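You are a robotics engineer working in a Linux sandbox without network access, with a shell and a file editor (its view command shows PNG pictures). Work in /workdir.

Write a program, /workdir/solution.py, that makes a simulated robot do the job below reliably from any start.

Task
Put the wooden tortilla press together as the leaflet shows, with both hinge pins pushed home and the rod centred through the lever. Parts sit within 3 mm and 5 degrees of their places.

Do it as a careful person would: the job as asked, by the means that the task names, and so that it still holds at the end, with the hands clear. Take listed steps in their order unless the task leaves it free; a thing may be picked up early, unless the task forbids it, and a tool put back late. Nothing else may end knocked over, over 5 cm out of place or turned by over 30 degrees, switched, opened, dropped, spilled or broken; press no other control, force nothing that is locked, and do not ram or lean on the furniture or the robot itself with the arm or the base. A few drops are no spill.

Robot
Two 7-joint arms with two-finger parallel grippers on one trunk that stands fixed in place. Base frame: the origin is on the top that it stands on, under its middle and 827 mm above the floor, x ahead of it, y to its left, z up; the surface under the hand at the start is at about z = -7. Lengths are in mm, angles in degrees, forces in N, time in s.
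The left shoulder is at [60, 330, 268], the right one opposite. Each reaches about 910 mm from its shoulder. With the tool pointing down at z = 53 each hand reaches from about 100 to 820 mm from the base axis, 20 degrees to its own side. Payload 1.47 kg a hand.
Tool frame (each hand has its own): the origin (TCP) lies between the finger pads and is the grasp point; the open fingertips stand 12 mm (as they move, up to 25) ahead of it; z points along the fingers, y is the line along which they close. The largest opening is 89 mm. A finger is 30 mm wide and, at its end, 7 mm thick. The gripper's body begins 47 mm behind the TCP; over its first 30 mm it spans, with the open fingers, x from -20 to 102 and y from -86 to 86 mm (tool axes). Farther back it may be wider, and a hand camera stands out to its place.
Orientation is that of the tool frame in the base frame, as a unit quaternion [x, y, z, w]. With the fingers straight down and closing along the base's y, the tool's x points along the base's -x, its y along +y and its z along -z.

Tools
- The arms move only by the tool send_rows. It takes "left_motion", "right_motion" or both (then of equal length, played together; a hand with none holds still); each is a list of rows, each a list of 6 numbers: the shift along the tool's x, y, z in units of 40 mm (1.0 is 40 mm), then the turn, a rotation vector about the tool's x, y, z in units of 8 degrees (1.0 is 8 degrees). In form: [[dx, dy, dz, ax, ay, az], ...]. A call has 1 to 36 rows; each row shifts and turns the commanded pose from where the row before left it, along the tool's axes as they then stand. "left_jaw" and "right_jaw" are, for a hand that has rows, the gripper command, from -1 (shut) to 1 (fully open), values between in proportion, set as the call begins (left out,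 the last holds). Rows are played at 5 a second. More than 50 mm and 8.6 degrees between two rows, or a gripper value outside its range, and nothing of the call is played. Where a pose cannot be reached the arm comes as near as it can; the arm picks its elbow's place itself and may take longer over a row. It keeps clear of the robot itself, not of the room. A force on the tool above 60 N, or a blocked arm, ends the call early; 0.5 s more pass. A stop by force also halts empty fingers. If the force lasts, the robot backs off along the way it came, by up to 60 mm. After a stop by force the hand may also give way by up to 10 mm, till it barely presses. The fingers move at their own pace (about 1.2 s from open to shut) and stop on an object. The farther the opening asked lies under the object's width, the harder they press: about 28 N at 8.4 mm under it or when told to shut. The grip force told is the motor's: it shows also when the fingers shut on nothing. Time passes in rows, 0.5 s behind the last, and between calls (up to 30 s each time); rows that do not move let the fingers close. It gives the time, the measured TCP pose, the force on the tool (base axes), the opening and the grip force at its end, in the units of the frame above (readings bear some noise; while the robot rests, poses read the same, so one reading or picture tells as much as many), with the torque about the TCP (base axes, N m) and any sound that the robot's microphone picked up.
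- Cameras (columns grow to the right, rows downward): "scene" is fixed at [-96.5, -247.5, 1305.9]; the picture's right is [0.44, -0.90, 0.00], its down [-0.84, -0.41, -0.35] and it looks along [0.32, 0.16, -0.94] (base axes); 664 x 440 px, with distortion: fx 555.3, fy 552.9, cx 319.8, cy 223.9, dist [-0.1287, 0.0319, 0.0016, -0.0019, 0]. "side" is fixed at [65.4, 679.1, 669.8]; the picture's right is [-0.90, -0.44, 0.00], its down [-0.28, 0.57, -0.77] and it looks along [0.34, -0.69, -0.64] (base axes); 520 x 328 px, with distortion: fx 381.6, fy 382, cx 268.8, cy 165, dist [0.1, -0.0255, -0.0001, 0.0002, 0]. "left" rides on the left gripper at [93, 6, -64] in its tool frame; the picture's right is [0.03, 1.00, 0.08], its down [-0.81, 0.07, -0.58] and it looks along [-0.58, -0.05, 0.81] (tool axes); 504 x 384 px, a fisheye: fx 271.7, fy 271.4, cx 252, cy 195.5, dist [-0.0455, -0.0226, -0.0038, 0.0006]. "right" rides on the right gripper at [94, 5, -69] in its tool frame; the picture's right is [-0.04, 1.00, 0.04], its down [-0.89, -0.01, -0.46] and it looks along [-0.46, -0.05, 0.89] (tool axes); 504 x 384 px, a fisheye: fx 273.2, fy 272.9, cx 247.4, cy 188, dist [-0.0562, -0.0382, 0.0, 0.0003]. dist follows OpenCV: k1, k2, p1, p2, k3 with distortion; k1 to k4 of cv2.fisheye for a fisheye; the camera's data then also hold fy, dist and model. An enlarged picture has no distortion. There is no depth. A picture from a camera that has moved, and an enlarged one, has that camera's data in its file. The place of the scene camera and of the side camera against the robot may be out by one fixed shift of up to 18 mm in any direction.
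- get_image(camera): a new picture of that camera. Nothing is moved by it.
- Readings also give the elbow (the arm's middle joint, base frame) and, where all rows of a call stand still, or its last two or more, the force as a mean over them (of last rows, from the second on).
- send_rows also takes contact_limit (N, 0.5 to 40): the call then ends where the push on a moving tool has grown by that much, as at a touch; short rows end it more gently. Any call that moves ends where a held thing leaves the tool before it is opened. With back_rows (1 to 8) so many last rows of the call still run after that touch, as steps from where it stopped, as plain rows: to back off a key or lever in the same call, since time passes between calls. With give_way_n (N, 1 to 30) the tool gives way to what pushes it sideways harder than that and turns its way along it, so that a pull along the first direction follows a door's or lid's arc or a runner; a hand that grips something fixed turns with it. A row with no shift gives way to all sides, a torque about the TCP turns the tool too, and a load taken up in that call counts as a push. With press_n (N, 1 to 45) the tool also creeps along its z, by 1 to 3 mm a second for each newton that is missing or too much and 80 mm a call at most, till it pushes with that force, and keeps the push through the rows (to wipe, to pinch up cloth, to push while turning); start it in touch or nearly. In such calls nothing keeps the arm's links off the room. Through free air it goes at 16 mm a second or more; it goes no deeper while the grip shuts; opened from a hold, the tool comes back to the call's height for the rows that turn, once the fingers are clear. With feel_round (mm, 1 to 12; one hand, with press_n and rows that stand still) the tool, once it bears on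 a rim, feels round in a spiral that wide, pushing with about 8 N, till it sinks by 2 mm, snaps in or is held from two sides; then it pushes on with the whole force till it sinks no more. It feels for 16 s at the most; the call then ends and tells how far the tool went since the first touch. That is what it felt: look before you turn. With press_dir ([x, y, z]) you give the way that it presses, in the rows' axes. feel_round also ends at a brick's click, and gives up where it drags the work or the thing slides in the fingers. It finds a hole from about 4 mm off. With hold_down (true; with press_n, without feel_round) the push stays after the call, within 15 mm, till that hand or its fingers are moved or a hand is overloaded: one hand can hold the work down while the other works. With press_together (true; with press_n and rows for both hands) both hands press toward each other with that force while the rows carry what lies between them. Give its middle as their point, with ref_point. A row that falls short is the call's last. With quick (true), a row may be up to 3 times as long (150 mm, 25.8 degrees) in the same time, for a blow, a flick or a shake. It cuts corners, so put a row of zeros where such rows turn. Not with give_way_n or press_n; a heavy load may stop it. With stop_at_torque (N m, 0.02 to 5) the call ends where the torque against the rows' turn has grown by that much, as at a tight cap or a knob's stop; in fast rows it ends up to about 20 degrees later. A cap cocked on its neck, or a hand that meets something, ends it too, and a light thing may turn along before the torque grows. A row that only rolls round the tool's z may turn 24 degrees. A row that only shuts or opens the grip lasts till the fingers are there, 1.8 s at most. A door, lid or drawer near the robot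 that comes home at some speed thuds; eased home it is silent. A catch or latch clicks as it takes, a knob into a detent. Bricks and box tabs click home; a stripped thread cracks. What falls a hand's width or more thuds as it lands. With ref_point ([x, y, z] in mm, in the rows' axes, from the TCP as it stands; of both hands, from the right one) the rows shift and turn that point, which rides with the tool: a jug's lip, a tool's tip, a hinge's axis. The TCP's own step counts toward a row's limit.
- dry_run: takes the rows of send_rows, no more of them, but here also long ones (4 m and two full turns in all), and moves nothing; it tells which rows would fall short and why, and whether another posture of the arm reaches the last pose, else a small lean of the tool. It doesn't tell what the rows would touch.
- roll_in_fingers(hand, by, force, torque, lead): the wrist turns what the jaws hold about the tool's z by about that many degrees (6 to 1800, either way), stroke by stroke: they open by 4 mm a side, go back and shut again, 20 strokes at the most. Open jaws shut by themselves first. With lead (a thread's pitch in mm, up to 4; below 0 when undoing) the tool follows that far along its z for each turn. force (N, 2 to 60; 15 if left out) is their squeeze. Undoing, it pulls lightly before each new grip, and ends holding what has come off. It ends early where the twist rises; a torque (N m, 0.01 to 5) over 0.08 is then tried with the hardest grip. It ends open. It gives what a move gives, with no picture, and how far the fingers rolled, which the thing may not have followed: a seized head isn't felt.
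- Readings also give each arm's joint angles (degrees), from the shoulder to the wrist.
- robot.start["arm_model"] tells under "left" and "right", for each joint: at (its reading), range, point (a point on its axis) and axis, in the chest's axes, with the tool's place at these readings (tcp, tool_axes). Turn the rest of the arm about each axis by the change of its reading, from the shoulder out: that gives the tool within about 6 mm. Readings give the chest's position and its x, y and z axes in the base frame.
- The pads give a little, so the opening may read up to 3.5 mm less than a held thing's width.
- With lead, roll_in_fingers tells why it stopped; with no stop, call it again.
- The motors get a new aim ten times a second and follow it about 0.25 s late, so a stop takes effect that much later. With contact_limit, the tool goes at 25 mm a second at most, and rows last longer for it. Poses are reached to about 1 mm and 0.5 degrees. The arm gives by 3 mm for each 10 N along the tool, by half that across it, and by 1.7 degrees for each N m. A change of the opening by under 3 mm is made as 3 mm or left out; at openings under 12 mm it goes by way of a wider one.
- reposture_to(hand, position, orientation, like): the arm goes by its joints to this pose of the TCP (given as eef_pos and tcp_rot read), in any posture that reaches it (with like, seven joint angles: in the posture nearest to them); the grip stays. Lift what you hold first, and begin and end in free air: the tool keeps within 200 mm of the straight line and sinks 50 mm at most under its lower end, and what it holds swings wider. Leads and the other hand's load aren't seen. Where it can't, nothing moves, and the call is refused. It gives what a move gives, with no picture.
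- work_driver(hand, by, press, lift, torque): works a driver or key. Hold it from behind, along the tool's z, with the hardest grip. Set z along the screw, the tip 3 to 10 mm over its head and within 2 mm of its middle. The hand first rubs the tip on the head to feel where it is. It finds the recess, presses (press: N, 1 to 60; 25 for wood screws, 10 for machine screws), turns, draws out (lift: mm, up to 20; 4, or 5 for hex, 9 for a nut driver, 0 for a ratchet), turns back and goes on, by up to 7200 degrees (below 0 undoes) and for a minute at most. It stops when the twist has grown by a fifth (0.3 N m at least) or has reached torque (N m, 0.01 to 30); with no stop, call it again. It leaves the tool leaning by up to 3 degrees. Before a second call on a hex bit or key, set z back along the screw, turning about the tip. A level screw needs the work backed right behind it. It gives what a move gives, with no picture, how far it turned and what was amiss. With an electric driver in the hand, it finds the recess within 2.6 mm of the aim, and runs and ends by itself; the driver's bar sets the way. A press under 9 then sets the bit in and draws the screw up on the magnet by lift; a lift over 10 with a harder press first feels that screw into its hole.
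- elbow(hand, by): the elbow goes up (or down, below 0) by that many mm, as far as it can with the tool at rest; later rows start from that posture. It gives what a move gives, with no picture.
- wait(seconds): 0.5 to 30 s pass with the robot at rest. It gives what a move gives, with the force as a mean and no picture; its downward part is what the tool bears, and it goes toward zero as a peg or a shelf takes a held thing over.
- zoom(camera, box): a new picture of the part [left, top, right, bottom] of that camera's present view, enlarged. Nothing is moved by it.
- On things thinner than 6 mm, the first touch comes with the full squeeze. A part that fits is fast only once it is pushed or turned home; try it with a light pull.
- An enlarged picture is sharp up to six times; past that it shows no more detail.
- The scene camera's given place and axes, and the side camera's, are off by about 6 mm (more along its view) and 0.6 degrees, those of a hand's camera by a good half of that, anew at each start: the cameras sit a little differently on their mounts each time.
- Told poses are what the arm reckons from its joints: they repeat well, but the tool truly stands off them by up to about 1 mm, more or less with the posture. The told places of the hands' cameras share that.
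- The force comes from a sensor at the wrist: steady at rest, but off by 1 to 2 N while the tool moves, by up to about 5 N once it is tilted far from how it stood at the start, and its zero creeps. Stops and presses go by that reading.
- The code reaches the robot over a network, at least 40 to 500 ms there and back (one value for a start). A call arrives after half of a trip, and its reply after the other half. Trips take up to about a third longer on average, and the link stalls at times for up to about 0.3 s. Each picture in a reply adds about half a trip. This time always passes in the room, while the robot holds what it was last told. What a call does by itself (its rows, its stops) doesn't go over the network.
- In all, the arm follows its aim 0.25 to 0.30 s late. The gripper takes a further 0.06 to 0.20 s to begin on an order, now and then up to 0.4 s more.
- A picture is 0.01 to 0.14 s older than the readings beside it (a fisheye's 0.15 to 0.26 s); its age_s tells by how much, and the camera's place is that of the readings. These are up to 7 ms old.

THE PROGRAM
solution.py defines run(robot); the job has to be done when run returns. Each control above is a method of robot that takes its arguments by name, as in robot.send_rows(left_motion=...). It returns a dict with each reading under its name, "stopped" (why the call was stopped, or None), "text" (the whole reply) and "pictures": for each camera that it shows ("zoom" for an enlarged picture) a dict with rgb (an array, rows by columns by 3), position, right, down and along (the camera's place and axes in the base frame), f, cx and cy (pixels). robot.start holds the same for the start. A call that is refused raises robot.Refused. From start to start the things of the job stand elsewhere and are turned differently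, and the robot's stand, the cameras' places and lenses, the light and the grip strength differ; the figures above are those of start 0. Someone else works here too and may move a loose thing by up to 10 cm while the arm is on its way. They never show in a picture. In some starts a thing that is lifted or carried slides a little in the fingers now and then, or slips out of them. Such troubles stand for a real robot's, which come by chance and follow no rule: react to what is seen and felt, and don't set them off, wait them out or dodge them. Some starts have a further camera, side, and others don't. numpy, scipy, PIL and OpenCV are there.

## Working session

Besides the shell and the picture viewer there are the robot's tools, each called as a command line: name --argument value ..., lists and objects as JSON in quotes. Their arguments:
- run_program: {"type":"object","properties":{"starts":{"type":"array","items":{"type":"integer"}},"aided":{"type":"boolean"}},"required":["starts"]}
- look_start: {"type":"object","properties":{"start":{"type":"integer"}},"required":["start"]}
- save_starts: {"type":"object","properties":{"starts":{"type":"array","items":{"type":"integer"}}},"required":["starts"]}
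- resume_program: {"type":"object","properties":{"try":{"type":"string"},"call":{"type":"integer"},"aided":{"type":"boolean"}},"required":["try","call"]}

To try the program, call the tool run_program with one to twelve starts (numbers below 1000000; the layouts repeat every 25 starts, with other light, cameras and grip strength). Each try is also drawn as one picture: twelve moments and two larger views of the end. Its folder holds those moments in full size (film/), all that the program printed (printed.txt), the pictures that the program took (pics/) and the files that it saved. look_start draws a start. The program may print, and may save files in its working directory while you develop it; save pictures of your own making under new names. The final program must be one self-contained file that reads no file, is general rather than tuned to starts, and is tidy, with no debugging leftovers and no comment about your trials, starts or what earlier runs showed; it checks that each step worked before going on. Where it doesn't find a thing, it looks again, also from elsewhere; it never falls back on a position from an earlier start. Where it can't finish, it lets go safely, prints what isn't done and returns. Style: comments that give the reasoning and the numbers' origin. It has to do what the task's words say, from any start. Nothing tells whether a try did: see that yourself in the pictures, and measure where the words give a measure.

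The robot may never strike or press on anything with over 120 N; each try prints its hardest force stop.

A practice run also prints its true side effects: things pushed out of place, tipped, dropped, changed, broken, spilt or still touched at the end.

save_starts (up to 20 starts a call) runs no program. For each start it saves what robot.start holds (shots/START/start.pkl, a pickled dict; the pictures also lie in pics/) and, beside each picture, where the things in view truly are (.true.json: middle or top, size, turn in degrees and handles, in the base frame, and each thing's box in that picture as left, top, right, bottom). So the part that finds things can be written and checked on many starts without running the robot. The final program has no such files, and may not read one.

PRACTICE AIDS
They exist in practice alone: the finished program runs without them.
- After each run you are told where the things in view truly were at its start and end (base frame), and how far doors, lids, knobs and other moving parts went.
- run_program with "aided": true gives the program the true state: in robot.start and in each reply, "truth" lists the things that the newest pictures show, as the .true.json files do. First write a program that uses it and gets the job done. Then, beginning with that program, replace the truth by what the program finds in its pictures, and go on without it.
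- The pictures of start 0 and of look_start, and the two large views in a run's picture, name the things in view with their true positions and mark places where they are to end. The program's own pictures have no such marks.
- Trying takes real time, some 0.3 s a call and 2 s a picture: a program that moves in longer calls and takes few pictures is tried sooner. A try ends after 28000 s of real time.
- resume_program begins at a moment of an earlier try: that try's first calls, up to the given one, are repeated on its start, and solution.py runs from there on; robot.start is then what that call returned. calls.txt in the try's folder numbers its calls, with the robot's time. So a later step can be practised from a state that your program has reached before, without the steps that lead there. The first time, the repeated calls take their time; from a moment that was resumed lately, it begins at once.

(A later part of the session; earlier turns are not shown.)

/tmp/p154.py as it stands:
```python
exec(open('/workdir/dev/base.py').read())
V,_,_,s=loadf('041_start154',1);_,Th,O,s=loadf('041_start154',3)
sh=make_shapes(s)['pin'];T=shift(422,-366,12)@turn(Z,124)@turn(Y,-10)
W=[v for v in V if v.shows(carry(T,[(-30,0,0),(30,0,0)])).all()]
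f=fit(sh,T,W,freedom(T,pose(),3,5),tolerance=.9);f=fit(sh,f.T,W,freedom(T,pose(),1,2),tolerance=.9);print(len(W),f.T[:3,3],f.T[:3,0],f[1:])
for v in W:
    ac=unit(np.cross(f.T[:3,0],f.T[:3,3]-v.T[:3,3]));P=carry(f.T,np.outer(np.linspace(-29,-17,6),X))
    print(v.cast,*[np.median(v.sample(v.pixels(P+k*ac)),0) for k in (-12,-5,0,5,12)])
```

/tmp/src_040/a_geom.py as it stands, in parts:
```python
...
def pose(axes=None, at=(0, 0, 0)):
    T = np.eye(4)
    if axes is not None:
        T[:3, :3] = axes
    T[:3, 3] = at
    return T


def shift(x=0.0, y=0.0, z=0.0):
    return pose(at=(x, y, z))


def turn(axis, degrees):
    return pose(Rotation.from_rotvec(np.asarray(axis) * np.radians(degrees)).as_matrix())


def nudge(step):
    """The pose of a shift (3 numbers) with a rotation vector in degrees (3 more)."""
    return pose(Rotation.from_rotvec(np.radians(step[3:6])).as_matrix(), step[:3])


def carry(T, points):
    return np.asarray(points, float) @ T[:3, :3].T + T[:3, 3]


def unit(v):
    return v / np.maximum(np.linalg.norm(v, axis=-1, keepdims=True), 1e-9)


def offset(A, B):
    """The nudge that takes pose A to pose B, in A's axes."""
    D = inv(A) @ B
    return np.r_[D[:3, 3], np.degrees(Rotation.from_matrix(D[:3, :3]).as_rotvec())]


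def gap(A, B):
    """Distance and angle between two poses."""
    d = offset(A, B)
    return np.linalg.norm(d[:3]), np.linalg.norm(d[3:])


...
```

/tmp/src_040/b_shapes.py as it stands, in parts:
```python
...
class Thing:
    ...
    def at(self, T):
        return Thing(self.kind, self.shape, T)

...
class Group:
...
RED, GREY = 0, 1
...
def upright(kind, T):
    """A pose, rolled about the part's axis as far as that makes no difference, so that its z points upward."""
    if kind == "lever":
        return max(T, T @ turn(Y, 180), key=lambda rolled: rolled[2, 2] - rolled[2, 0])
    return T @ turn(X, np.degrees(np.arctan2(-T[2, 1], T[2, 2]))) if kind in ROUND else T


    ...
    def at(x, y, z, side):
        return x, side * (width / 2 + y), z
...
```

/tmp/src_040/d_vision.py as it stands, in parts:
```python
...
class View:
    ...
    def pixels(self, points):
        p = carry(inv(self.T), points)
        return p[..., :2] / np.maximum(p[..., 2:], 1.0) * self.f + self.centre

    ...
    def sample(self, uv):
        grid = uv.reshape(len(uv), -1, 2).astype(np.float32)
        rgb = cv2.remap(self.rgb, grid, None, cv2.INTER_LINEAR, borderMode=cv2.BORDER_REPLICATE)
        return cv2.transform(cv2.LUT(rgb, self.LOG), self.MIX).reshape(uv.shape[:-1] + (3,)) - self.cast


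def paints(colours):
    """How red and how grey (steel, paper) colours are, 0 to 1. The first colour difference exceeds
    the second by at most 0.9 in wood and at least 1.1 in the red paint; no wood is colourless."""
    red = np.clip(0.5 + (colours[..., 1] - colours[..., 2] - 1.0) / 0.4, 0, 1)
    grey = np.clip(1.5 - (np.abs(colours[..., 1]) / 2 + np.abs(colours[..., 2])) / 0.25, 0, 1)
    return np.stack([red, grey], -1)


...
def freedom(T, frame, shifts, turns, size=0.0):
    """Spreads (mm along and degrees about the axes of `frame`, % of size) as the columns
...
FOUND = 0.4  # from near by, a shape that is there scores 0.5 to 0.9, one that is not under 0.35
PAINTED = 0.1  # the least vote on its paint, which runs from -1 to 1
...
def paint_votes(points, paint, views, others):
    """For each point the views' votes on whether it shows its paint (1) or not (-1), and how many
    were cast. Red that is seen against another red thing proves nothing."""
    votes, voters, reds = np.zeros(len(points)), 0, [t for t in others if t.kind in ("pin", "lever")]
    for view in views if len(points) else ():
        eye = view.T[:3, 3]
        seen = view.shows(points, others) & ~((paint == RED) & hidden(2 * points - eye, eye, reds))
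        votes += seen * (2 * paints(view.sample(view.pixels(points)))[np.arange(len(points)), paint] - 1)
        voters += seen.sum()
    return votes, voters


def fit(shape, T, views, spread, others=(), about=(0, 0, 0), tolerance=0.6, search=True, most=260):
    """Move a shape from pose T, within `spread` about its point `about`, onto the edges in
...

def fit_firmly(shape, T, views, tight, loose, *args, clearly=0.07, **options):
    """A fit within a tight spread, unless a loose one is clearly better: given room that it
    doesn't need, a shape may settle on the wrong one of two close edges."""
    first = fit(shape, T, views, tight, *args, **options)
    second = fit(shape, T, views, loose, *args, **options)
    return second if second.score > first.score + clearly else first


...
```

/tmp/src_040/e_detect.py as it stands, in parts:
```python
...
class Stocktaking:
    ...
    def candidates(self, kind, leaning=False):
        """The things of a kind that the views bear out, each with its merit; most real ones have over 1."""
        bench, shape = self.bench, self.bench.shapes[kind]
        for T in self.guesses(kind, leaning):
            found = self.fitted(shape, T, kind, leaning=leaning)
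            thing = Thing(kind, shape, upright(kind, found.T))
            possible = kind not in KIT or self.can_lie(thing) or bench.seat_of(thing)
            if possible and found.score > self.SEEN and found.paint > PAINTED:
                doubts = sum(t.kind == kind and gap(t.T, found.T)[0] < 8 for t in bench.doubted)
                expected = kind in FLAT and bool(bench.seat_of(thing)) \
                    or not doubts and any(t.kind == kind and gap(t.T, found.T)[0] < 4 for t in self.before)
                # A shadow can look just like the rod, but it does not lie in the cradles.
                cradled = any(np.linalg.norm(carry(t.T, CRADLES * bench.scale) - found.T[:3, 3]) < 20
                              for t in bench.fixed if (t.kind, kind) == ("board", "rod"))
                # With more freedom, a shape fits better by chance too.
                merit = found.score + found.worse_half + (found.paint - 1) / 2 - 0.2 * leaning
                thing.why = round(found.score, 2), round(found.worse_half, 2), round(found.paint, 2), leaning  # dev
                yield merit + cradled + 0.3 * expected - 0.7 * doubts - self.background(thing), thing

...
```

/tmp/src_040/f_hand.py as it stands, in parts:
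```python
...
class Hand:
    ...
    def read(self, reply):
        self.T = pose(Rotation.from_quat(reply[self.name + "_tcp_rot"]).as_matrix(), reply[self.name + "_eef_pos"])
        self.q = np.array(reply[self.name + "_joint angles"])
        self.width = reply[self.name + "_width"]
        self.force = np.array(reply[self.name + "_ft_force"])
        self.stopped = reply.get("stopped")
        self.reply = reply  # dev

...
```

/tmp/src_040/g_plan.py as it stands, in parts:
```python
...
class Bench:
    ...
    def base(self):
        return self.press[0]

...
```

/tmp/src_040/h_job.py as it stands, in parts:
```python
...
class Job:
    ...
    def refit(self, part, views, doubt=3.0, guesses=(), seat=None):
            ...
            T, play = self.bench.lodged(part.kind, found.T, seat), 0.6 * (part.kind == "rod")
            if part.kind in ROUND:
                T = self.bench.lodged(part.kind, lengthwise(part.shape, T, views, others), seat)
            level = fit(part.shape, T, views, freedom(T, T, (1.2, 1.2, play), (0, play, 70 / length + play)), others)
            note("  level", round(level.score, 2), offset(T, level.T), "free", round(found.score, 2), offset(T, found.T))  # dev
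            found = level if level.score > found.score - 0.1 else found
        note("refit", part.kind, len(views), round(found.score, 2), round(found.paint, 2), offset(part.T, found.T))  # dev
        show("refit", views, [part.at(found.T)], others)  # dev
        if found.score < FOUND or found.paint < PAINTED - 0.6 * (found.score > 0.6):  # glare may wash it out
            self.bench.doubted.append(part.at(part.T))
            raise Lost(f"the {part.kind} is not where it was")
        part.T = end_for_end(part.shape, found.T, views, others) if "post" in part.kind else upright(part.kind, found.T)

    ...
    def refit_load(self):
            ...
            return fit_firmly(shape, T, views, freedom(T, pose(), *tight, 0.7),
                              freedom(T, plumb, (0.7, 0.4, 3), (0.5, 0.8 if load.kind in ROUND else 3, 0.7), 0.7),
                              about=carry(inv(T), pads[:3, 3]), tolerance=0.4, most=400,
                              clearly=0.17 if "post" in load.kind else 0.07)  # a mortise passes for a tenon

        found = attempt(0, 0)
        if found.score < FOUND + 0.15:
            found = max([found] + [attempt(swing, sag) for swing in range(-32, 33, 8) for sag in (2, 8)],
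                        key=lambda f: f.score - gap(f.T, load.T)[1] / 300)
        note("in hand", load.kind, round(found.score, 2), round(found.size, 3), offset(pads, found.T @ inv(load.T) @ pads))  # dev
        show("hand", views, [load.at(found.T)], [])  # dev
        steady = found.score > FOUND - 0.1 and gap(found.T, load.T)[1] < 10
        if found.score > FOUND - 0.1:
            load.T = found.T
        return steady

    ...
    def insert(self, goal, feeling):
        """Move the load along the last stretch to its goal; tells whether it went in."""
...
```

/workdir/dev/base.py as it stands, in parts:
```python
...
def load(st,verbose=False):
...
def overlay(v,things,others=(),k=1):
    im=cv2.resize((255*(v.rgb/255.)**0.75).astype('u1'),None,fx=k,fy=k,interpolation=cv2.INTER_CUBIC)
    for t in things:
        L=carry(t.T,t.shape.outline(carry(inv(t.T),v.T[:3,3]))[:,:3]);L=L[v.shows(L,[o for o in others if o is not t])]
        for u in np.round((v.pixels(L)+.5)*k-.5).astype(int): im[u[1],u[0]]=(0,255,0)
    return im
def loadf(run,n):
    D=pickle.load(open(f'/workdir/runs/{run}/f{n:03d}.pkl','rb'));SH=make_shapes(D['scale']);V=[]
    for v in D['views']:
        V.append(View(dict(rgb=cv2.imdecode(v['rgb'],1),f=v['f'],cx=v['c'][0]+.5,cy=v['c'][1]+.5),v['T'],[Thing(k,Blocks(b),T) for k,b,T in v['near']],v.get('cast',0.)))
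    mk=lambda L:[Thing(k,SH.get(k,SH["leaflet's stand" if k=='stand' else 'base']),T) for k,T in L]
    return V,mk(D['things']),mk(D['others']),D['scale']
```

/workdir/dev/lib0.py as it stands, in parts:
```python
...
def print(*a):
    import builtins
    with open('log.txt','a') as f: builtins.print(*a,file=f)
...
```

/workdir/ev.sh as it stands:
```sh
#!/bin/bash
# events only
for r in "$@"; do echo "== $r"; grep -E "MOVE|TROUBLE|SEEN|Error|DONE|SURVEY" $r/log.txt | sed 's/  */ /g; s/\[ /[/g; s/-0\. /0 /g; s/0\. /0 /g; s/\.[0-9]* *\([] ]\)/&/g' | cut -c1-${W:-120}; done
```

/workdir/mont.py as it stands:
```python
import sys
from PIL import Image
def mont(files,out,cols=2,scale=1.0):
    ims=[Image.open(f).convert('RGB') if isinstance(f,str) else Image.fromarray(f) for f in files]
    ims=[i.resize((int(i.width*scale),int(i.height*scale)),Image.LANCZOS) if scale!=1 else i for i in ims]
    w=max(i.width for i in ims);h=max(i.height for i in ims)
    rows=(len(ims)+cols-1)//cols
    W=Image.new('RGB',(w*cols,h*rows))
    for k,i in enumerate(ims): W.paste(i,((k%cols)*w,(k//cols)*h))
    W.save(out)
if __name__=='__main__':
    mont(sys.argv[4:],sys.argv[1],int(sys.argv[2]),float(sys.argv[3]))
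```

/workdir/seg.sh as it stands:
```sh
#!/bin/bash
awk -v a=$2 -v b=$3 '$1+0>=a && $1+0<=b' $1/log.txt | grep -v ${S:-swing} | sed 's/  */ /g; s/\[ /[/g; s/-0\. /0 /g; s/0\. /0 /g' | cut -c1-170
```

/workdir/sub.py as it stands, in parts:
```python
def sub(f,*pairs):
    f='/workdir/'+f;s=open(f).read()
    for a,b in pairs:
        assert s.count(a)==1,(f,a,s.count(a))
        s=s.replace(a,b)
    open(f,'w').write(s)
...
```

```bash
cd /workdir && python - <<'EOF'
import sys; sys.path.insert(0,'/workdir')
from sub import *
sub('src/d_vision.py',('''    the second by at most 0.9 in wood and at least 1.1 in the red paint; no wood is colourless."""
    red = np.clip(0.5 + (colours[..., 1] - colours[..., 2] - 1.0) / 0.4, 0, 1)
''','''    the second by at most 0.8 in wood and at least 1.1 in the red paint; no wood is colourless."""
    red = np.clip(0.5 + (colours[..., 1] - colours[..., 2] - 0.95) / 0.4, 0, 1)
'''),('''    were cast. Red that is seen against another red thing proves nothing."""
''','''    were cast. Red that is seen against another red thing proves nothing. Glare may wash it out along
    its stripe, so it counts half a radius to either side of that too."""
'''),('''        votes += seen * (2 * paints(view.sample(view.pixels(points)))[np.arange(len(points)), paint] - 1)
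''','''        aside = np.outer(paint == RED, 4.5 * unit(np.cross(points[1] - points[0], points[0] - eye)))
        shown = paints(view.sample(view.pixels(np.array([points - aside, points, points + aside])))).max(0)
        votes += seen * (2 * shown[np.arange(len(points)), paint] - 1)
'''),('''def fit_firmly(''','''def borne_out(found, least):
    """Whether a fit has a `least` score and shows its paint; a clear outline makes up for dull paint."""
    return found.score > least and found.paint > PAINTED - 0.6 * (found.score > 0.6)


def fit_firmly('''))
sub('src/e_detect.py',('if possible and found.score > self.SEEN and found.paint > PAINTED:','if possible and borne_out(found, self.SEEN):'))
sub('src/h_job.py',('if found.score < FOUND or found.paint < PAINTED - 0.6 * (found.score > 0.6):  # glare may wash it out','if not borne_out(found, FOUND):'))
EOF
python /tmp/p154.py | head -1; cat det.sh; (ALL=1 python dev/t_re.py 041_start154:1 > /tmp/o1 2>&1 & for r in 145 147 152 156 158 161 162 197; do W=130 bash ev.sh runs/041_start$r | grep -B1 -E "TROUBLE|==" | grep -v '^--'; done; wait); cat /tmp/o1
```

```text
5 [ 420.67 -367.13   11.42] [-0.53  0.82  0.22] (np.float64(0.8278270615140597), 0.5482693142118503, np.float64(0.8017132368352679), np.float64(1.0))
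(python dev/t_det.py 025_start0 1 2 025_start3 025_start4 5 > /tmp/a.txt 2>&1 & python dev/t_det.py 6 7 8 9 025_start10 11 > /tmp/b.txt 2>&1; wait); cat /tmp/a.txt /tmp/b.txt | sed 's/\b0\././g'
== runs/041_start145
 516 MOVE pin left 5.7 [473.81 385.63 39.48] -> [231.61 -66.25 49.73] True lean 10 37 [-17.58 -2.9 22.04] [-1. 0 -0.] 33.730000000
 558 TROUBLE Trouble('the pin lies otherwise than thought')
1245 MOVE pin left 10.54 [420.48 -239.44 37.89] -> [360 60 66.97] False lean 10 10 [2.93 -3.07 23.29] [-1. 0 -0.] 23.88
1298 TROUBLE Lost('a part slipped out of the fingers')
== runs/041_start147
1140 MOVE pin left 23.45 [164.56 -330.12 19.3 ] -> [440 -20 60.09] False lean 53 52 [-1.91 6.83 17.54] [-0.09 -0.61 0.79] 78.26751
1211 TROUBLE NoWay('out of reach')
1216 MOVE pin left 7.31 [165.37 -329.59 18.1 ] -> [158.79 -330.04 -0.76] False lean 53 53 [-2.04 6.59 18.76] [-0.09 -0.61 0.79] 0
1221 TROUBLE NoWay('out of reach')
1767 MOVE rod left 4.62 [238.19 -290.23 34.31] -> [278.23 -64.11 84.85] True lean 0 0 [7. 0 17.93] [1. 0 -0.] 23.593600000000002
1804 TROUBLE Lost('a part slipped out of the fingers')
== runs/041_start152
 849 MOVE short post right 0.53 [425.33 -50.13 52.21] -> [259.85 50.48 38.39] True lean 0 0 [0 0 25.] [0 1. -0.] 38.7184
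 905 TROUBLE Lost('the short post has been moved')
2075 MOVE pin right 9.72 [448.86 340.82 35.22] -> [263.63 34.58 44.7 ] True lean 29 47 [-27.42 0 21.25] [0.71 0 0.71] 33.038799999
2144 TROUBLE NoWay('out of reach')
== runs/041_start156
 940 MOVE pin left 4.65 [537.52 257.44 31.26] -> [455.68 -20.85 39.61] True lean 10 8 [-31.27 -2.81 21.36] [-1. 0 -0.] 32.69679999
 991 TROUBLE Trouble('the pin lies otherwise than thought')
1297 MOVE pin right 9.66 [427.51 -342.74 29.99] -> [400 -60 56.1] False lean 10 10 [12.97 -3.26 24.73] [1. 0 -0.] 23.4208
1347 TROUBLE Lost('the fingers missed the pin')
== runs/041_start158
 605 MOVE plate right 1.51 [356.29 248.19 59.3 ] -> [380.75 52.24 58.05] True lean 0 0 [0 -19.3 29.14] [1. 0 -0.] 42.3648
 643 TROUBLE Lost('a part slipped out of the fingers')
2177 MOVE tall post left 1.26 [421.27 -233.93 75.52] -> [495.84 102.85 63.5 ] True lean 0 0 [0 0 23.27] [-1. 0 -0.] 48.0144
2211 TROUBLE Lost('a part slipped out of the fingers')
2473 MOVE tall post left 5.84 [339.99 1.57 91.17] -> [494.77 103.76 62.97] True lean 30 60 [-22.35 0 38.29] [0.5 0 0.87] 48.0144
2510 TROUBLE Lost('a part slipped out of the fingers')
== runs/041_start161
1837 MOVE rod right 5.71 [238.75 -241.49 31.39] -> [225.05 68.98 79.31] True lean 30 0 [4.04 -11.27 19.51] [1. 0 -0.] 23.4112
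1892 TROUBLE Lost('a part slipped out of the fingers')
== runs/041_start162
1433 MOVE short post right 5.61 [400.32 -25.42 67.36] -> [490.32 -38.55 43.02] True lean 30 60 [-19.91 0 22.8 ] [0.5 0 0.87] 49.32
1559 TROUBLE Trouble('the short post does not go in')
1562 MOVE short post right 2.02 [398.95 -31.97 66.65] -> [398.88 -2.77 47.34] False lean 39 39 [-19.46 -0.04 29.11] [0.63 0 0.78] 
1565 TROUBLE NoWay('out of reach')
== runs/041_start197
1795 MOVE lever left 1.28 [369.92 -194.65 30.41] -> [388.18 -37.86 84.07] True lean 0 0 [0 0 17.85] [0 -1. -0.] 37.8247
1813 TROUBLE Trouble('the lever lies otherwise than thought')
1833 MOVE lever left 13.43 [335.72 -179.72 28.89] -> [396.28 10.69 84.62] False lean 0 90 [-16.57 -37.99 0 ] [0 1. -0.] 36.8758
1856 TROUBLE Trouble('the lever lies otherwise than thought')
041_start154:1 missing [] 117 s
plate 1 1.34 0.69 0.65 1.0 False [348.01 266.29  28.92] [0. 0. 1.] err -1
lever 1 1.37 0.83 0.59 0.9 False [ 501.11 -294.37   17.54] [0. 0. 1.] err -1
pin 2 1.92 1.06 0.87 0.98 False [564.61 244.85   5.99] [-0.12  0.    0.99] err -1
pin 0 0.92 0.7 0.29 0.87 False [ 420.18 -365.83   11.77] [0.14 0.   0.99] err -1
rod 1 1.88 0.64 0.24 1.0 False [ 229.29 -246.57   20.95] [0. 0. 1.] err -1
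tall post 2 1.42 0.76 0.67 1.0 False [544.46  22.64  41.37] [0. 0. 1.] err -1
tall post 1 1.05 0.56 0.49 1.0 False [ 128.6  -125.73    8.16] [-1.  0.  0.] err -1
short post 2 1.67 0.86 0.81 1.0 False [ 291.95 -211.11   30.73] [0. 0. 1.] err -1
short post 1 1.48 0.77 0.71 1.0 False [ 448.2  -196.32   30.54] [0. 0. 1.] err -1
short post 0 0.54 0.34 0.21 1.0 False [ 453.33 -305.61   30.12] [-0.  0. -1.] err -1
pin 0 0.92 0.7 0.29 0.87 False [ 420.18 -365.83   11.77] [0.14 0.   0.99] err -1
pin 1 0.97 0.78 0.47 0.84 True [ 421.06 -366.22   14.34] [0.28 0.   0.96] err -1
pin 0 0.15 0.38 -0.03 1.0 True [ 513.81 -168.58   22.7 ] [-0.65  0.    0.76] err -1
```

```bash
cd /workdir && W=150 bash ev.sh runs/041_start147 | sed -n '10,24p'; S='-E swing|pic' bash seg.sh runs/041_start147 1195 1240 | cut -c1-200; W=150 bash ev.sh runs/041_start162 | sed -n '3,14p'; W=150 bash ev.sh runs/041_start197 | grep -A8 "^1795"
```

```text
 716 SEEN pin [15.92 0 0.26]
 721 MOVE pin right 0.93 [475.6 -174.31 60.55] -> [484.44 -113.1 43.22] True lean 0 0 [-45.93 0 17.33] [1. 0 -0.] 0
 819 SEEN pin [0.84 0 0.17]
1140 MOVE pin left 23.45 [164.56 -330.12 19.3 ] -> [440 -20 60.09] False lean 53 52 [-1.91 6.83 17.54] [-0.09 -0.61 0.79] 78.26751999999999
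1211 TROUBLE NoWay('out of reach')
1216 MOVE pin left 7.31 [165.37 -329.59 18.1 ] -> [158.79 -330.04 -0.76] False lean 53 53 [-2.04 6.59 18.76] [-0.09 -0.61 0.79] 0
1221 TROUBLE NoWay('out of reach')
1225 MOVE pin left 2.48 [165.37 -329.59 18.1 ] -> [520 80 8.56] False lean 53 53 [-2.04 6.59 18.76] [-0.09 -0.61 0.79] 0
1258 SEEN pin None
1274 MOVE pin left 4.29 [502.79 80.96 32.86] -> [503.98 27.81 43.21] True lean 10 17 [-20.82 2.95 22.41] [0.97 0.03 0.26] 33.0856
1404 SEEN pin [14.9 0 0.66]
1406 MOVE pin left 1.2 [508.12 70.03 60.85] -> [501.5 9.57 43.52] True lean 0 0 [-45.93 0 17.33] [1. 0 -0.] 0
1515 SEEN pin [1.13 0 0.44]
1516 MOVE tall post left 0.99 [224.03 -43.81 82.75] -> [281.28 -44.73 57.94] True lean 0 0 [0 0 45.96] [0 -1. -0.] 34.984
1595 SEEN tall post [0.75 0 0.33]
1195 glide l [-86.4 -3. 66.2 0 0 0 ] err [0.2 0.24 0.03 0.06 0.15 0.02] F [0.2 0.1 -0.9] w 78.5 None 534.6
1199 refit pin 3 0.94 0.97 [0.02 0.03 0 -0.02 -0.09 0.15]
1200 glide l [-5.6 0.1 4.2 0.2 0 0 ] err [0.16 -0.37 0.29 -0.02 0.15 0.09] F [-0.2 -0.4 -1.1] w 78.5 None 537.2
1202 glide l [-18.2 0 14. 0 0 0 ] err [-0.31 -0.43 -0.45 -0.02 0.15 0.09] F [-0.3 -0.1 -1.1] w 78.5 None 538.8
1204 jaws 0 62.9 26.9 [0.1 0 1.3] 540.8
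1204 slant pin 3.0 [72.56 48.19 0 ] [72.56 48.19 0 ]
1204 glide l [6.3 0.2 -4.9 0 0 0 ] err [-0.23 0.09 -0.33 0.09 0 0.15] F [-0.2 -0.1 -1.9] w 62.9 None 541.6
1207 glide l [55.7 41.4 -141.1 0 0 0 ] err [0.81 -0.2 -0.25 0.03 0.11 0.25] F [-0.1 -0.1 -1.4] w 62.9 None 543.7
1210 NOWAY left [49. 42. 14. 63. 4. 90 -63.] [55. 5. 0 136. -87. 41. 127.] y: it found no way there; nothing moved
1210 NOWAY left [49. 42. 14. 63. 4. 90 -63.] [55. 5. 0 136. -87. 41. 127.] y: it found no way there; nothing moved
1211 NOWAY left [49. 42. 14. 63. 4. 90 -63.] [40 5. 15. 136. -88. 42. 127.] y: it found no way there; nothing moved
1211 NOWAY left [49. 42. 14. 63. 4. 90 -63.] [40 5. 15. 136. -88. 42. 127.] y: it found no way there; nothing moved
1211 TROUBLE NoWay('out of reach')
1216 MOVE pin left 7.31 [165.37 -329.59 18.1 ] -> [158.79 -330.04 -0.76] False lean 53 53 [-2.04 6.59 18.76] [-0.09 -0.61 0.79] 0
1219 DRY ll short: row 4, 5, 6 (row 4: the arm would meet the robot's body; short by 21.0 mm and 0.0 degrees; another posture of the arm reaches the last pose)
1219 DRY ll short: row 4, 5, 6 (row 4: the arm would meet the robot's body; short by 21.0 mm and 0.0 degrees; another posture of the arm reaches the last pose)
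1221 DRY ll short: row 4, 5, 6 (row 4: the arm would meet the robot's body; short by 21.0 mm and 0.0 degrees; another posture of the arm reaches the last pose)
1221 DRY ll short: row 4, 5, 6 (row 4: the arm would meet the robot's body; short by 21.0 mm and 0.0 degrees; another posture of the arm reaches the last pose)
1221 TROUBLE NoWay('out of reach')
1225 MOVE pin left 2.48 [165.37 -329.59 18.1 ] -> [520 80 8.56] False lean 53 53 [-2.04 6.59 18.76] [-0.09 -0.61 0.79] 0
1231 in hand pin 0.99 0.998 [2.06 -0.2 0.48 0.02 0.04 0.02]
1233 glide l [-1. 0.2 -1.3 0 0 0 ] err [-0.23 0 -0.06 -0.12 0.22 0.13] F [-1.1 -0.3 -1. ] w 62.9 None 558.8
1239 glide l [-93.1 -0.1 71.1 0 0 0 ] err [-0.16 0.1 0.26 -0.3 0.19 0.13] F [-0.8 -0.2 -0.7] w 62.9 None 564.2
1261 MOVE short post left 2.79 [249.75 -355.19 55.33] -> [456.9 91.23 41.99] True lean 15 15 [-3.59 0 25.1 ] [0.97 0 0.26] 49.3268
1366 SEEN short post [0.49 0 0.16]
1372 MOVE short post left 12.33 [553.53 -82.69 27.84] -> [400 0 48.9] False lean 45 45 [-19.14 0 1.72] [-0.71 0 0.71] 49.3268
1433 SEEN short post None
1433 MOVE short post right 5.61 [400.32 -25.42 67.36] -> [490.32 -38.55 43.02] True lean 30 60 [-19.91 0 22.8 ] [0.5 0 0.87] 49.3268
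1559 TROUBLE Trouble('the short post does not go in')
1562 MOVE short post right 2.02 [398.95 -31.97 66.65] -> [398.88 -2.77 47.34] False lean 39 39 [-19.46 -0.04 29.11] [0.63 0 0.78] 0
1565 TROUBLE NoWay('out of reach')
1569 MOVE short post right 1.88 [398.95 -31.97 66.65] -> [280 200 17.52] False lean 39 39 [-19.46 -0.04 29.11] [0.63 0 0.78] 0
1607 SEEN short post None
1607 MOVE short post right 4.7 [262.74 182.65 37.61] -> [488.29 -36.29 41.53] True lean 30 60 [-20.01 0 22.8 ] [0.5 0 0.87] 49.3268
1686 SEEN short post [0.92 0 0.64]
1795 SEEN tall post [0.16 0 0.04]
1795 MOVE lever left 1.28 [369.92 -194.65 30.41] -> [388.18 -37.86 84.07] True lean 0 0 [0 0 17.85] [0 -1. -0.] 37.8247
1813 TROUBLE Trouble('the lever lies otherwise than thought')
1833 MOVE lever left 13.43 [335.72 -179.72 28.89] -> [396.28 10.69 84.62] False lean 0 90 [-16.57 -37.99 0 ] [0 1. -0.] 36.8758
1856 TROUBLE Trouble('the lever lies otherwise than thought')
1859 MOVE lever left 1.31 [371.54 -195.3 29.78] -> [388.59 -37.58 84.62] True lean 0 0 [0 0 17.85] [0 1. -0.] 37.8247
1934 SEEN lever [1.46 0 0.07]
1944 MOVE rod left 5.05 [238.67 -287.88 35.37] -> [291.07 17.52 85.44] True lean 2 15 [-7. 0 17.93] [-1. 0 -0.] 23.5912
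2032 SEEN rod [43.25 1.41 3.38]
2032 MOVE rod left 0.53 [296.49 79.13 97.31] -> [285.28 -23.76 84.63] True lean 3 0 [-59.4 0 17.33] [-1. 0 -0.] 0
```

```bash
cd /workdir && S='-E swing|pic' bash seg.sh runs/041_start162 1433 1600 | cut -c1-170;  S='-E swing|pic|jaws' bash seg.sh runs/041_start197 1795 1900 | cut -c1-170
```

```text
1433 refit short post 2 0.73 1.0 [-1.23 0.25 2.5 -0.28 0.04 -0.01]
1433 SEEN short post None
1433 MOVE short post right 5.61 [400.32 -25.42 67.36] -> [490.32 -38.55 43.02] True lean 30 60 [-19.91 0 22.8 ] [0.5 0 0.87] 49.3268
1446 jaws 89.0 88.7 0.1 [1.5 0.6 0.2] 281.6
1451 jaws 89.0 88.7 0.0 [-0.2 0.2 -0.1] 287.3
1453 refit press 2 0.81 [-2.13 -1.99 -1.44 0 0 -0.42]
1453 base alone 0.82 [-0.08 0.04 -0.05 0 0 -0.04]
1458 jaws 89.0 88.7 0.1 [1. 0.4 0.4] 294.2
1463 jaws 89.0 88.7 0.1 [-0.9 0.1 -0.4] 299.1
1465 refit short post 2 0.82 1.0 [0.14 -1.31 0.17 0.22 0.12 -0.01]
1466 jaws 49.3 48.7 0.1 [-0.7 -0.1 -0.4] 302.6
1471 glide r [32.4 -0.1 56. 0 0 0 ] err [0.25 -0.03 -0.08 -0.02 0.05 0.13] F [0.8 0.4 0.3] w 48.7 None 309.2
1473 refit short post 3 0.81 1.0 [-0.05 0.03 -0.05 -0.01 0.24 -0.03]
1474 glide r [3.6 -0.1 6.1 0 -0.2 0 ] err [0.3 -0.08 0.06 0.01 0.29 0.13] F [1.1 0.3 0.4] w 48.7 None 312.0
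1475 glide r [12.4 0 21.3 0 0 0 ] err [-0.21 -0.23 0.39 0.01 0.29 0.13] F [1.1 0.5 0.2] w 48.7 None 313.7
1477 jaws 0 33.1 28.7 [0.6 0.5 1.3] 315.2
1479 glide r [-48.6 0.2 -83.3 0 0 0 ] err [0.58 -0.12 -0.25 -0.12 -0.04 0.25] F [1. 0.4 0.1] w 33.1 None 316.9
1491 in hand short post 0.73 1.0 [-2.86 0 3.37 0.05 9.15 -0.04]
1491 glance 32
1494 refit press 1 0.6 [-0.04 0.27 0 0 0 0.11]
1499 glide r [-69.6 -1.9 43.4 -0.3 -9.2 0.2] err [-0.04 0.24 0.29 -0.02 -0.02 -0.1 ] F [1.3 0.5 -0.1] w 33.1 None 331.1
1501 in hand short post 0.77 0.998 [0.05 -0.03 0.11 0.01 0 -0.01]
1501 glance 11
1502 refit press 1 0.89 [-0.53 0.18 0 0 0 0.18]
1504 glide r [-2.8 0.3 2.8 0.1 0 -0.1] err [0.19 0.1 -0.33 -0.2 0 -0.09] F [0.9 0.5 0 ] w 33.1 None 334.1
1506 glide r [-18.3 0 14.9 0 0 0 ] err [12.7 0.51 -10.53 -0.14 -0.02 0.01] F [1.3 0.8 0.9] w 33.1 nd): the force on the tool changed by as muc 336.2
1509 glide r [-12.8 0 10.4 0 0 0 ] err [12.67 0.7 -10.56 -0.14 -0.02 0.01] F [0.8 0.6 1. ] w 33.1 nd): the force on the tool changed by as muc 337.8
1511 glide r [-12.8 0 10.4 0 0 0 ] err [12.82 0.14 -10.38 -0.14 -0.02 0.01] F [1.1 0.5 0.9] w 33.1 nd): the force on the tool changed by as muc 339.6
1513 glide r [5.5 0 -4.5 0 0 0 ] err [-0.29 0.05 0.35 -0.14 -0.02 0.01] F [1.3 0.6 0 ] w 33.1 None 340.9
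1514 glide r [3.1 0 -2.5 0 0 0 ] err [0.08 0.15 0.01 -0.14 -0.02 0.01] F [1.3 0.6 0 ] w 33.1 None 342.1
1516 in hand short post 0.75 0.998 [-0.02 -0.02 0.03 0.01 0 -0.01]
1516 glance 11
1517 refit press 1 0.83 [0 0.15 0 0 0 0.04]
1519 glide r [-3.1 0.2 2.5 0 0 0 ] err [-0.33 -0.04 0.36 -0.1 -0.04 -0.12] F [1.4 0.9 -0.1] w 33.1 None 345.1
1521 glide r [-18.3 0 14.9 0 0 0 ] err [12.84 0.66 -10.46 -0.1 -0.04 -0.12] F [1.2 0.8 0.7] w 33.1 nd): the force on the tool changed by as muc 347.1
1524 glide r [-12.8 0 10.5 0 0 0 ] err [12.91 1. -10.37 -0.17 -0.03 0.03] F [0.9 0.6 1. ] w 33.1 nd): the force on the tool changed by as muc 348.7
1527 glide r [-12.8 0 10.5 0 0 0 ] err [12.87 1.22 -10.27 -0.01 0.22 -0.18] F [1. 0.4 0.8] w 33.1 nd): the force on the tool changed by as muc 350.5
1544 press r 8 {'feel_round': 5} [0 0 0 0 0 -0.] F [0.6 0.6 0.6] nd): it sank and bears again, or is held from two sides; the com 360.9
1547 glide r [-6.5 0.1 5.1 -0.2 -0.8 -0.5] err [6.42 -0.1 -5.2 0.21 0.83 0.34] F [0.3 0.2 0.8] w 33.1 nd): the force on the tool changed by as muc 362.2
1549 glide r [-6.5 0.1 5.1 -0.2 -0.8 -0.5] err [6.65 -0.24 -5.08 -0.03 0.4 0.17] F [1.1 0.5 0.6] w 33.1 nd): the force on the tool changed by as muc 363.7
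1552 glide r [-6.6 0.1 5.2 -0.2 -0.8 -0.5] err [6.82 -0.41 -5.03 -0.15 0.15 -0.06] F [0.8 0.3 0.7] w 33.1 nd): the force on the tool changed by as muc 365.4
1555 glide r [8.8 -1.1 -13.3 -0.2 -0.8 -0.5] err [-0.35 -0.23 -0.62 -0.66 -1.61 -0.83] F [1. 0.7 -0.1] w 33.1 None 367.4
1557 glide r [3.1 0 -2.5 0 0 0 ] err [0.38 -0.43 0.44 -0.18 -1.08 -1. ] F [1. 0.4 0 ] w 33.1 None 368.5
1559 glide r [68.4 0 -55.8 0 0 0 ] err [1.4 -2.51 1.61 -0.18 -1.08 -1. ] F [1. 0.6 -0.4] w 33.1 None 370.0
1559 TROUBLE Trouble('the short post does not go in')
1562 MOVE short post right 2.02 [398.95 -31.97 66.65] -> [398.88 -2.77 47.34] False lean 39 39 [-19.46 -0.04 29.11] [0.63 0 0.78] 0
1563 NOWAY right [0 12. 16. 120 55. 62. -123.] [31. -6. 0 143. 62. 39. 72.] y: it found no way there; nothing moved
1564 NOWAY right [0 12. 16. 120 55. 62. -123.] [31. -6. 0 143. 62. 39. 72.] y: it found no way there; nothing moved
1565 NOWAY right [0 12. 16. 120 55. 62. -123.] [15. -6. 15. 143. 63. 40 71.] y: it found no way there; nothing moved
1565 NOWAY right [0 12. 16. 120 55. 62. -123.] [15. -6. 15. 143. 63. 40 71.] y: it found no way there; nothing moved
1565 TROUBLE NoWay('out of reach')
1569 MOVE short post right 1.88 [398.95 -31.97 66.65] -> [280 200 17.52] False lean 39 39 [-19.46 -0.04 29.11] [0.63 0 0.78] 0
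1578 in hand short post 0.91 1.0 [-0.16 0.03 -0.19 0 -0.02 0 ]
1580 glide r [0.2 0 0.2 0 0 0 ] err [-0.47 -0.01 -0.17 -0.17 -0.05 0.23] F [1.5 0.4 0.3] w 33.1 None 383.9
1586 glide r [72.1 -0.2 88.5 0 0 0 ] err [-0.28 0.2 0.4 -0.17 -0.05 0.23] F [1.4 0.3 0.3] w 33.1 None 389.2
1590 glide r [10.1 0 12.4 0 0 0 ] err [-2.64 -0.21 -3.62 -0.17 -0.05 0.23] F [1.2 0.2 1. ] w 33.1 and): the force on the tool changed by as mu 392.6
1591 jaws 43.1 43.2 0.1 [1.4 0.4 0.3] 393.7
1592 glide r [-22.1 0 -27.1 0 0 0 ] err [0.5 -0.17 -0.66 -0.11 0.09 0.21] F [1.5 0.3 0.5] w 43.2 None 394.9
1594 glide r [-56.4 0.1 -69.2 0 0 0 ] err [0.38 0.04 0.2 -0.25 0.06 0.14] F [1.5 0.4 0.6] w 43.2 None 396.4
1599 jaws 89.0 88.7 0.0 [-0.3 0.3 0.2] 401.4
1795 SEEN tall post [0.16 0 0.04]
1795 MOVE lever left 1.28 [369.92 -194.65 30.41] -> [388.18 -37.86 84.07] True lean 0 0 [0 0 17.85] [0 -1. -0.] 37.8247
1803 refit press 2 0.76 [-0.05 0.17 0.43 0 0 0.11]
1803 base alone 0.92 [-0.09 0.19 0.12 0 0 -0.06]
1813 flat 0.71 [0.12 0.01 0 0.12 0 0 ] free 0.84 [0.11 0 0 -0.5 179.81 0 ]
1813 refit lever 2 0.84 0.92 [-0.46 0.77 -0.03 0.66 -90.19 0.15]
1813 TROUBLE Trouble('the lever lies otherwise than thought')
1833 MOVE lever left 13.43 [335.72 -179.72 28.89] -> [396.28 10.69 84.62] False lean 0 90 [-16.57 -37.99 0 ] [0 1. -0.] 36.8758
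1856 flat 0.97 [-0.01 -0.05 -0.25 0 0 -0.02] free 0.96 [0 0 0 0 179.81 0.49]
1856 refit lever 2 0.97 1.0 [0.62 0.98 0.41 -0.13 -89.81 -0.38]
1856 TROUBLE Trouble('the lever lies otherwise than thought')
1859 MOVE lever left 1.31 [371.54 -195.3 29.78] -> [388.59 -37.58 84.62] True lean 0 0 [0 0 17.85] [0 1. -0.] 37.8247
1868 refit press 2 0.88 [0.26 -0.42 0.09 0 0 0.01]
1868 base alone 0.93 [0.11 0.1 -0.07 0 0 -0.01]
1878 refit lever 2 0.94 1.0 [0.22 -0.09 -0.36 0.01 0 0.02]
1886 glide l [0 0 97.1 0 0 0 ] err [0.22 -0.05 0.14 -0.11 0.02 -0.11] F [-0.5 -0.7 0.7] w 37.6 None 998.0
1888 refit lever 3 1.0 1.0 [0.17 -0.36 -0.18 0 0 -0.11]
1890 glide l [-0.4 0.2 7.2 0 0 0.1] err [0.06 -0.43 -0.25 -0.11 0.01 -0.21] F [-0.5 -0.9 0.7] w 37.6 None 1001.0
1891 glide l [0 0 22.1 0 0 0 ] err [-0.01 -0.08 0.23 -0.14 -0.1 -0.21] F [-0.4 -0.7 0.5] w 37.6 None 1002.8
1896 glide l [0 0 -126.3 0 0 0 ] err [-0.13 -0.35 -0.44 -0.11 0.01 -0.21] F [-0.2 -0.6 -0.4] w 22.0 None 1006.3
```

```bash
cd /workdir && python - <<'EOF'
import re,glob,numpy as np
ok=[];bad=[]
for f in glob.glob('runs/03[6-9]_*/log.txt')+glob.glob('runs/041_*/log.txt'):
    L=open(f).read().split('\n')
    for i,l in enumerate(L):
        if ' swing ' in l:
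            a=[np.array(x.split(),float) for x in re.findall(r'\[([^\]]*)\]',l)]
            if len(a)<3: continue
            d=a[1]-a[2]
            if 'NOWAY' in L[i+1]: bad.append((f[5:17],a[2],d,L[i+1][-40:]))
            else: ok.append(d)
ok=np.abs(ok);print(len(ok),ok.max(0),(ok>170).sum(0),(ok>181).sum(0),(ok>150).sum(0))
seen=set()
for b in bad:
    k=(b[0],tuple(b[1]))
    if k not in seen: print(*b)
    seen.add(k)
EOF
grep -n "f0" runs/041_start162/log.txt | awk '$2>1400 && $2<1700' | head -30
```

```text
11258 [153. 109.  98. 115. 102. 106. 305.] [  0   0   0   0   0   0 230] [  0   0   0   0   0   0 209] [  1   0   0   0   0   0 307]
037_start13/ [ 27.   0.   8. 107.  -0.  58. -56.] [-116.  -41.   67.   41.   24.   49.  188.]  y: it found no way there; nothing moved
041_start162 [  -0.   12.   16.  120.   55.   62. -123.] [ 31. -18. -16.  23.   7. -23. 195.]  y: it found no way there; nothing moved
041_start147 [ 49.  42.  14.  63.   4.  90. -63.] [  6. -37. -14.  73. -91. -49. 190.]  y: it found no way there; nothing moved
041_start147 [ -3. -25.   2. 152.  11.  82. 106.] [-35. -51.  58.   1.  34.  24.  34.]  y: it found no way there; nothing moved
```

```bash
cd /workdir && ls runs/041_start162/*.jpg | xargs -n1 basename | head -36 | tr '\n' ' '; python mont.py v/a.jpg 3 0.8 runs/041_start162/f018_hand.jpg runs/041_start162/f020_hand.jpg runs/041_start162/f021_press.jpg
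```

```text
f002_press.jpg f003_refit.jpg f004_refit.jpg f005_hand.jpg f006_press.jpg f007_hand.jpg f008_press.jpg f009_press.jpg f010_refit.jpg f011_refit.jpg f012_refit.jpg f013_hand.jpg f014_refit.jpg f015_press.jpg f016_refit.jpg f017_refit.jpg f018_hand.jpg f019_press.jpg f020_hand.jpg f021_press.jpg f022_hand.jpg f023_press.jpg f024_hand.jpg f025_refit.jpg f026_press.jpg f027_refit.jpg f028_refit.jpg f029_hand.jpg f030_press.jpg f031_hand.jpg f032_press.jpg f033_press.jpg f034_refit.jpg f035_press.jpg f036_refit.jpg f037_refit.jpg xargs: basename: terminated by signal 13
```

View /workdir/v/a.jpg

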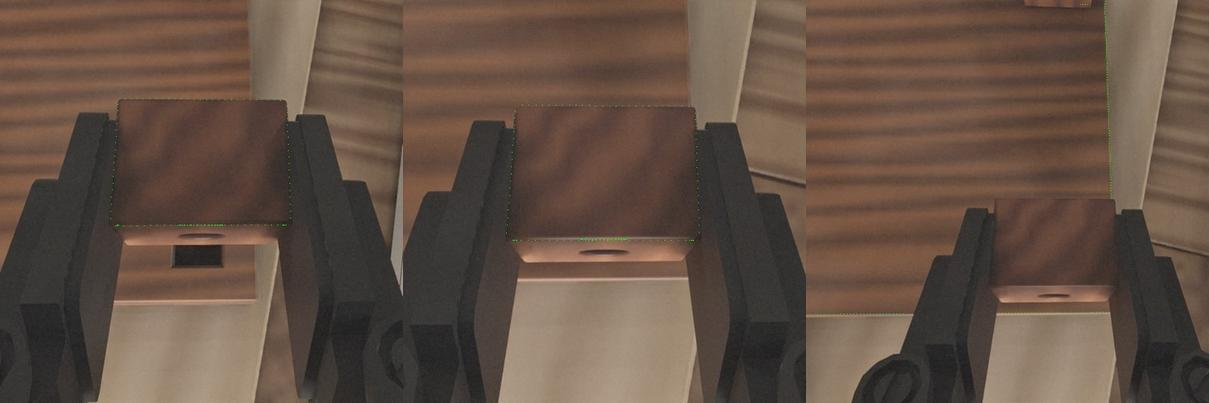

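```bash
cd /workdir && ls dev; cat > /tmp/h1.py <<'EOF'
exec(open('/workdir/dev/base.py').read())
V,Th,O,s=loadf('041_start162',18);t=Th[0];pads=shift(z=15)
T0=pads@inv(nudge(np.array([-2.86,0,3.37,0.05,9.15,-0.04])))@inv(pads)@t.T
plumb=turn(Y,-60)
ims=[]
for sw in (0,-16,-8,-4,4,8):
  for sag in (0,2,8):
    T = pose(at=sag * plumb[:3, 2]) @ pads @ turn(Y, sw) @ inv(pads) @ T0
    o=[]
    for sp in (freedom(T, pose(), (0.3, 0.2, 0.3), 0.2, 0.7),freedom(T, plumb, (0.7, 0.4, 3), (0.5, 3, 0.7), 0.7)):
        f=fit(t.shape,T,V,sp,about=carry(inv(T), pads[:3, 3]), tolerance=0.4, most=400)
        o+=[round(f.score,2),round(f.size,3),offset(pads,f.T@inv(T0)@pads)[[0,2,4]],'|']
    print(sw,sag,*o)
cv2.imwrite('v/a.jpg',overlay(V[0],[t.at(T0)],k=2)[...,::-1])
EOF
python /tmp/h1.py
```

```text
aided.py
ba.pkl
ba0.py
base.py
cal.py
cal1.pkl
cal1.py
cal2.py
cal3.py
collect.py
dims.py
fixt.py
hooks.py
judge.py
lib0.py
moment.py
mvs0.py
pindim.py
px.py
resume.json
t_at.py
t_box.py
t_cal.py
t_cast.py
t_col.py
t_col2.py
t_det.py
t_det0.py
t_det2.py
t_det3.py
t_dry.py
t_fine.py
t_fine0.py
t_glance.py
t_hand.py
t_ik.py
t_inhand.py
t_mc2.py
t_odd.py
t_plan.py
t_re.py
t_red.py
t_ref.py
t_rod.py
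t_rod51.py
t_rodhand.py
t_round.py
t_route.py
t_rows.py
t_tenon.py
t_why.py
t_why2.py
t_why3.py
t_z.py
v_at.py
v_route.py
v_scene.py
v_stock.py
v_survey.py
v_sv.py
x_col.py
x_drag.py
x_fine.py
x_pin.py
x_probe.py
x_resume.py
x_rod.py
x_rod2.py
x_round.py
0 0 0.53 0.996 [-0.18 -0.11 -0.03] | 0.67 0.999 [-1.27  0.9  -0.54] |
0 2 0.69 1.002 [-1.61  1.1  -0.03] | 0.67 1.0 [-1.52  1.13 -0.63] |
0 8 0.3 1.0 [-6.65  4.32  0.03] | 0.71 1.002 [-2.09  1.63 -0.69] |
-16 0 0.25 0.998 [  0.11   0.17 -15.98] | 0.26 0.999 [ -1.41   1.3  -10.88] |
-16 2 0.17 0.999 [ -1.54   1.26 -15.97] | 0.31 0.999 [ -1.82   1.92 -10.6 ] |
-16 8 0.01 1.0 [ -6.88   4.06 -15.99] | 0.35 1.001 [ -2.4    2.87 -13.67] |
-8 0 0.3 0.995 [-0.1 -0.  -8. ] | 0.64 0.999 [-1.48  1.14 -1.02] |
-8 2 0.32 1.0 [-1.52  1.23 -7.98] | 0.66 1.0 [-1.79  1.45 -1.15] |
-8 8 0.14 1.001 [-7.11  3.75 -8.01] | 0.52 1.001 [-3.43  3.45 -2.8 ] |
-4 0 0.31 0.999 [-0.26 -0.29 -4.  ] | 0.66 0.999 [-1.43  1.08 -0.76] |
-4 2 0.33 1.001 [-1.83  0.86 -4.  ] | 0.71 1.0 [-1.67  1.3  -0.82] |
-4 8 0.14 1.0 [-6.9   4.02 -3.97] | 0.71 1.003 [-2.46  2.03 -1.07] |
4 0 0.4 0.996 [-0.03  0.05  3.98] | 0.67 1.001 [-0.62 -0.04  1.02] |
4 2 0.6 0.999 [-1.53  1.26  3.98] | 0.72 0.997 [-2.42  3.    8.9 ] |
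4 8 -0.01 1.001 [-6.94  3.96  4.  ] | 0.76 1.001 [-3.26  3.77  8.79] |
8 0 0.06 0.998 [-0.11 -0.08  8.01] | 0.7 0.996 [-1.94  2.55  9.  ] |
8 2 0.08 0.999 [-1.96  0.76  7.97] | 0.71 0.997 [-2.18  2.75  9.11] |
8 8 0.1 1.0 [-6.72  4.24  8.04] | 0.73 0.999 [-2.87  3.38  9.15] |
```

View /workdir/v/a.jpg

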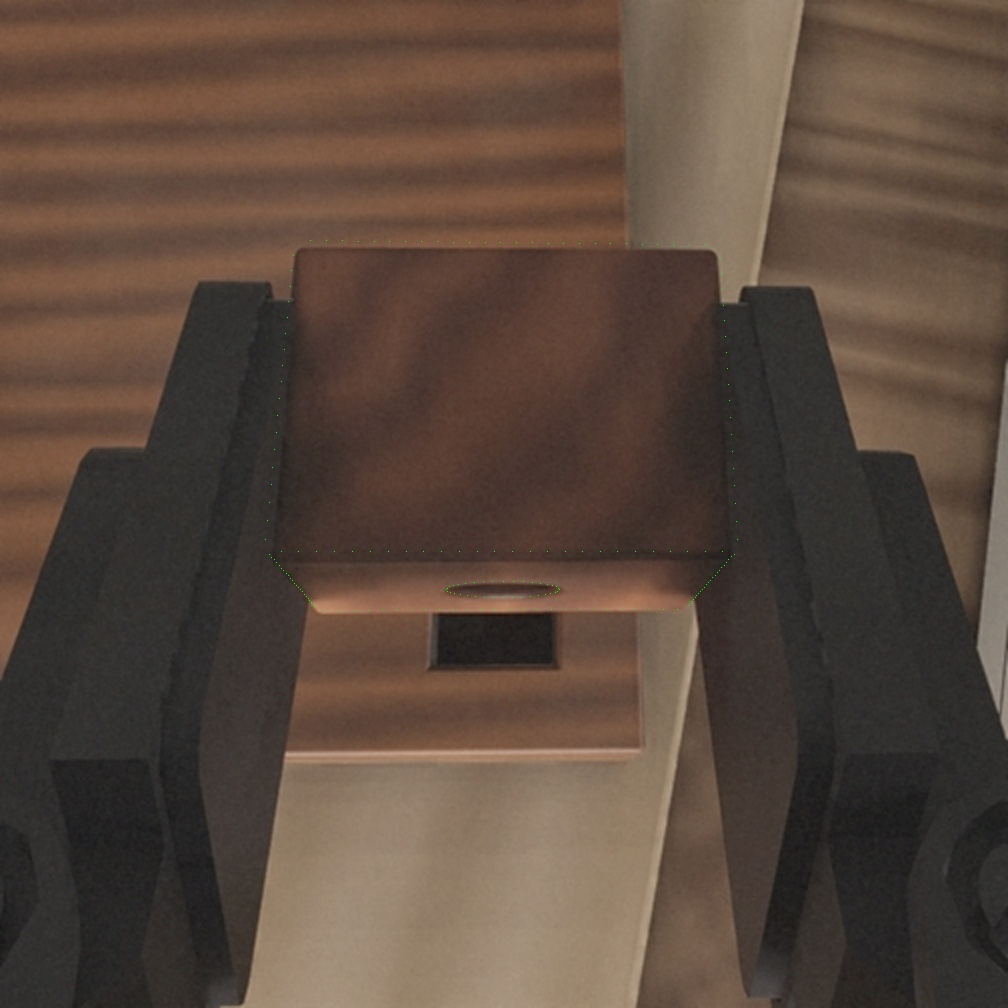

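```bash
cd /workdir && python - <<'EOF'
import sys; sys.path.insert(0,'/workdir')
from sub import *
sub('src/h_job.py',('key=lambda f: f.score - gap(f.T, load.T)[1] / 300)','key=lambda f: f.score - np.sqrt(gap(f.T, load.T)[1]) / 35)  # one face fits at many tilts'))
EOF
cat > /tmp/l1.py <<'EOF'
exec(open('/workdir/dev/base.py').read())
run='041_start197'
for f in sorted(glob.glob(f'/workdir/runs/{run}/f*_refit.jpg')):
    n=int(os.path.basename(f)[1:4]);D=pickle.load(open(f'/workdir/runs/{run}/f{n:03d}.pkl','rb'))
    if D['things'][0][0]=='lever': break
V,Th,O,s=loadf(run,n);t=Th[0];print(n)
T=upright('lever',t.T@turn(Y,90));L=247*s
for sp in (freedom(T, pose(), (3, 3, 0.7), np.array([20, 20, 180]) / L),freedom(T, pose(), 3, 210 / L)):
    f=fit(t.shape,T,V,sp,O);print(f[1:],offset(T,f.T))
cv2.imwrite('v/a.jpg',np.hstack([overlay(v,[t.at(f.T)],O,k=1) for v in V])[...,::-1])
EOF
python /tmp/l1.py
```

```text
71
(np.float64(0.8704343780875206), 0.7491176168195297, np.float64(0.14400862654050192), np.float64(1.0)) [ 0.01 -0.04  0.33  0.01  0.   -0.15]
(np.float64(0.8478446792811155), 0.7116286476633371, np.float64(0.1365738386909167), np.float64(1.0)) [-0.03 -0.09  0.48  0.16  0.15 -0.15]
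```

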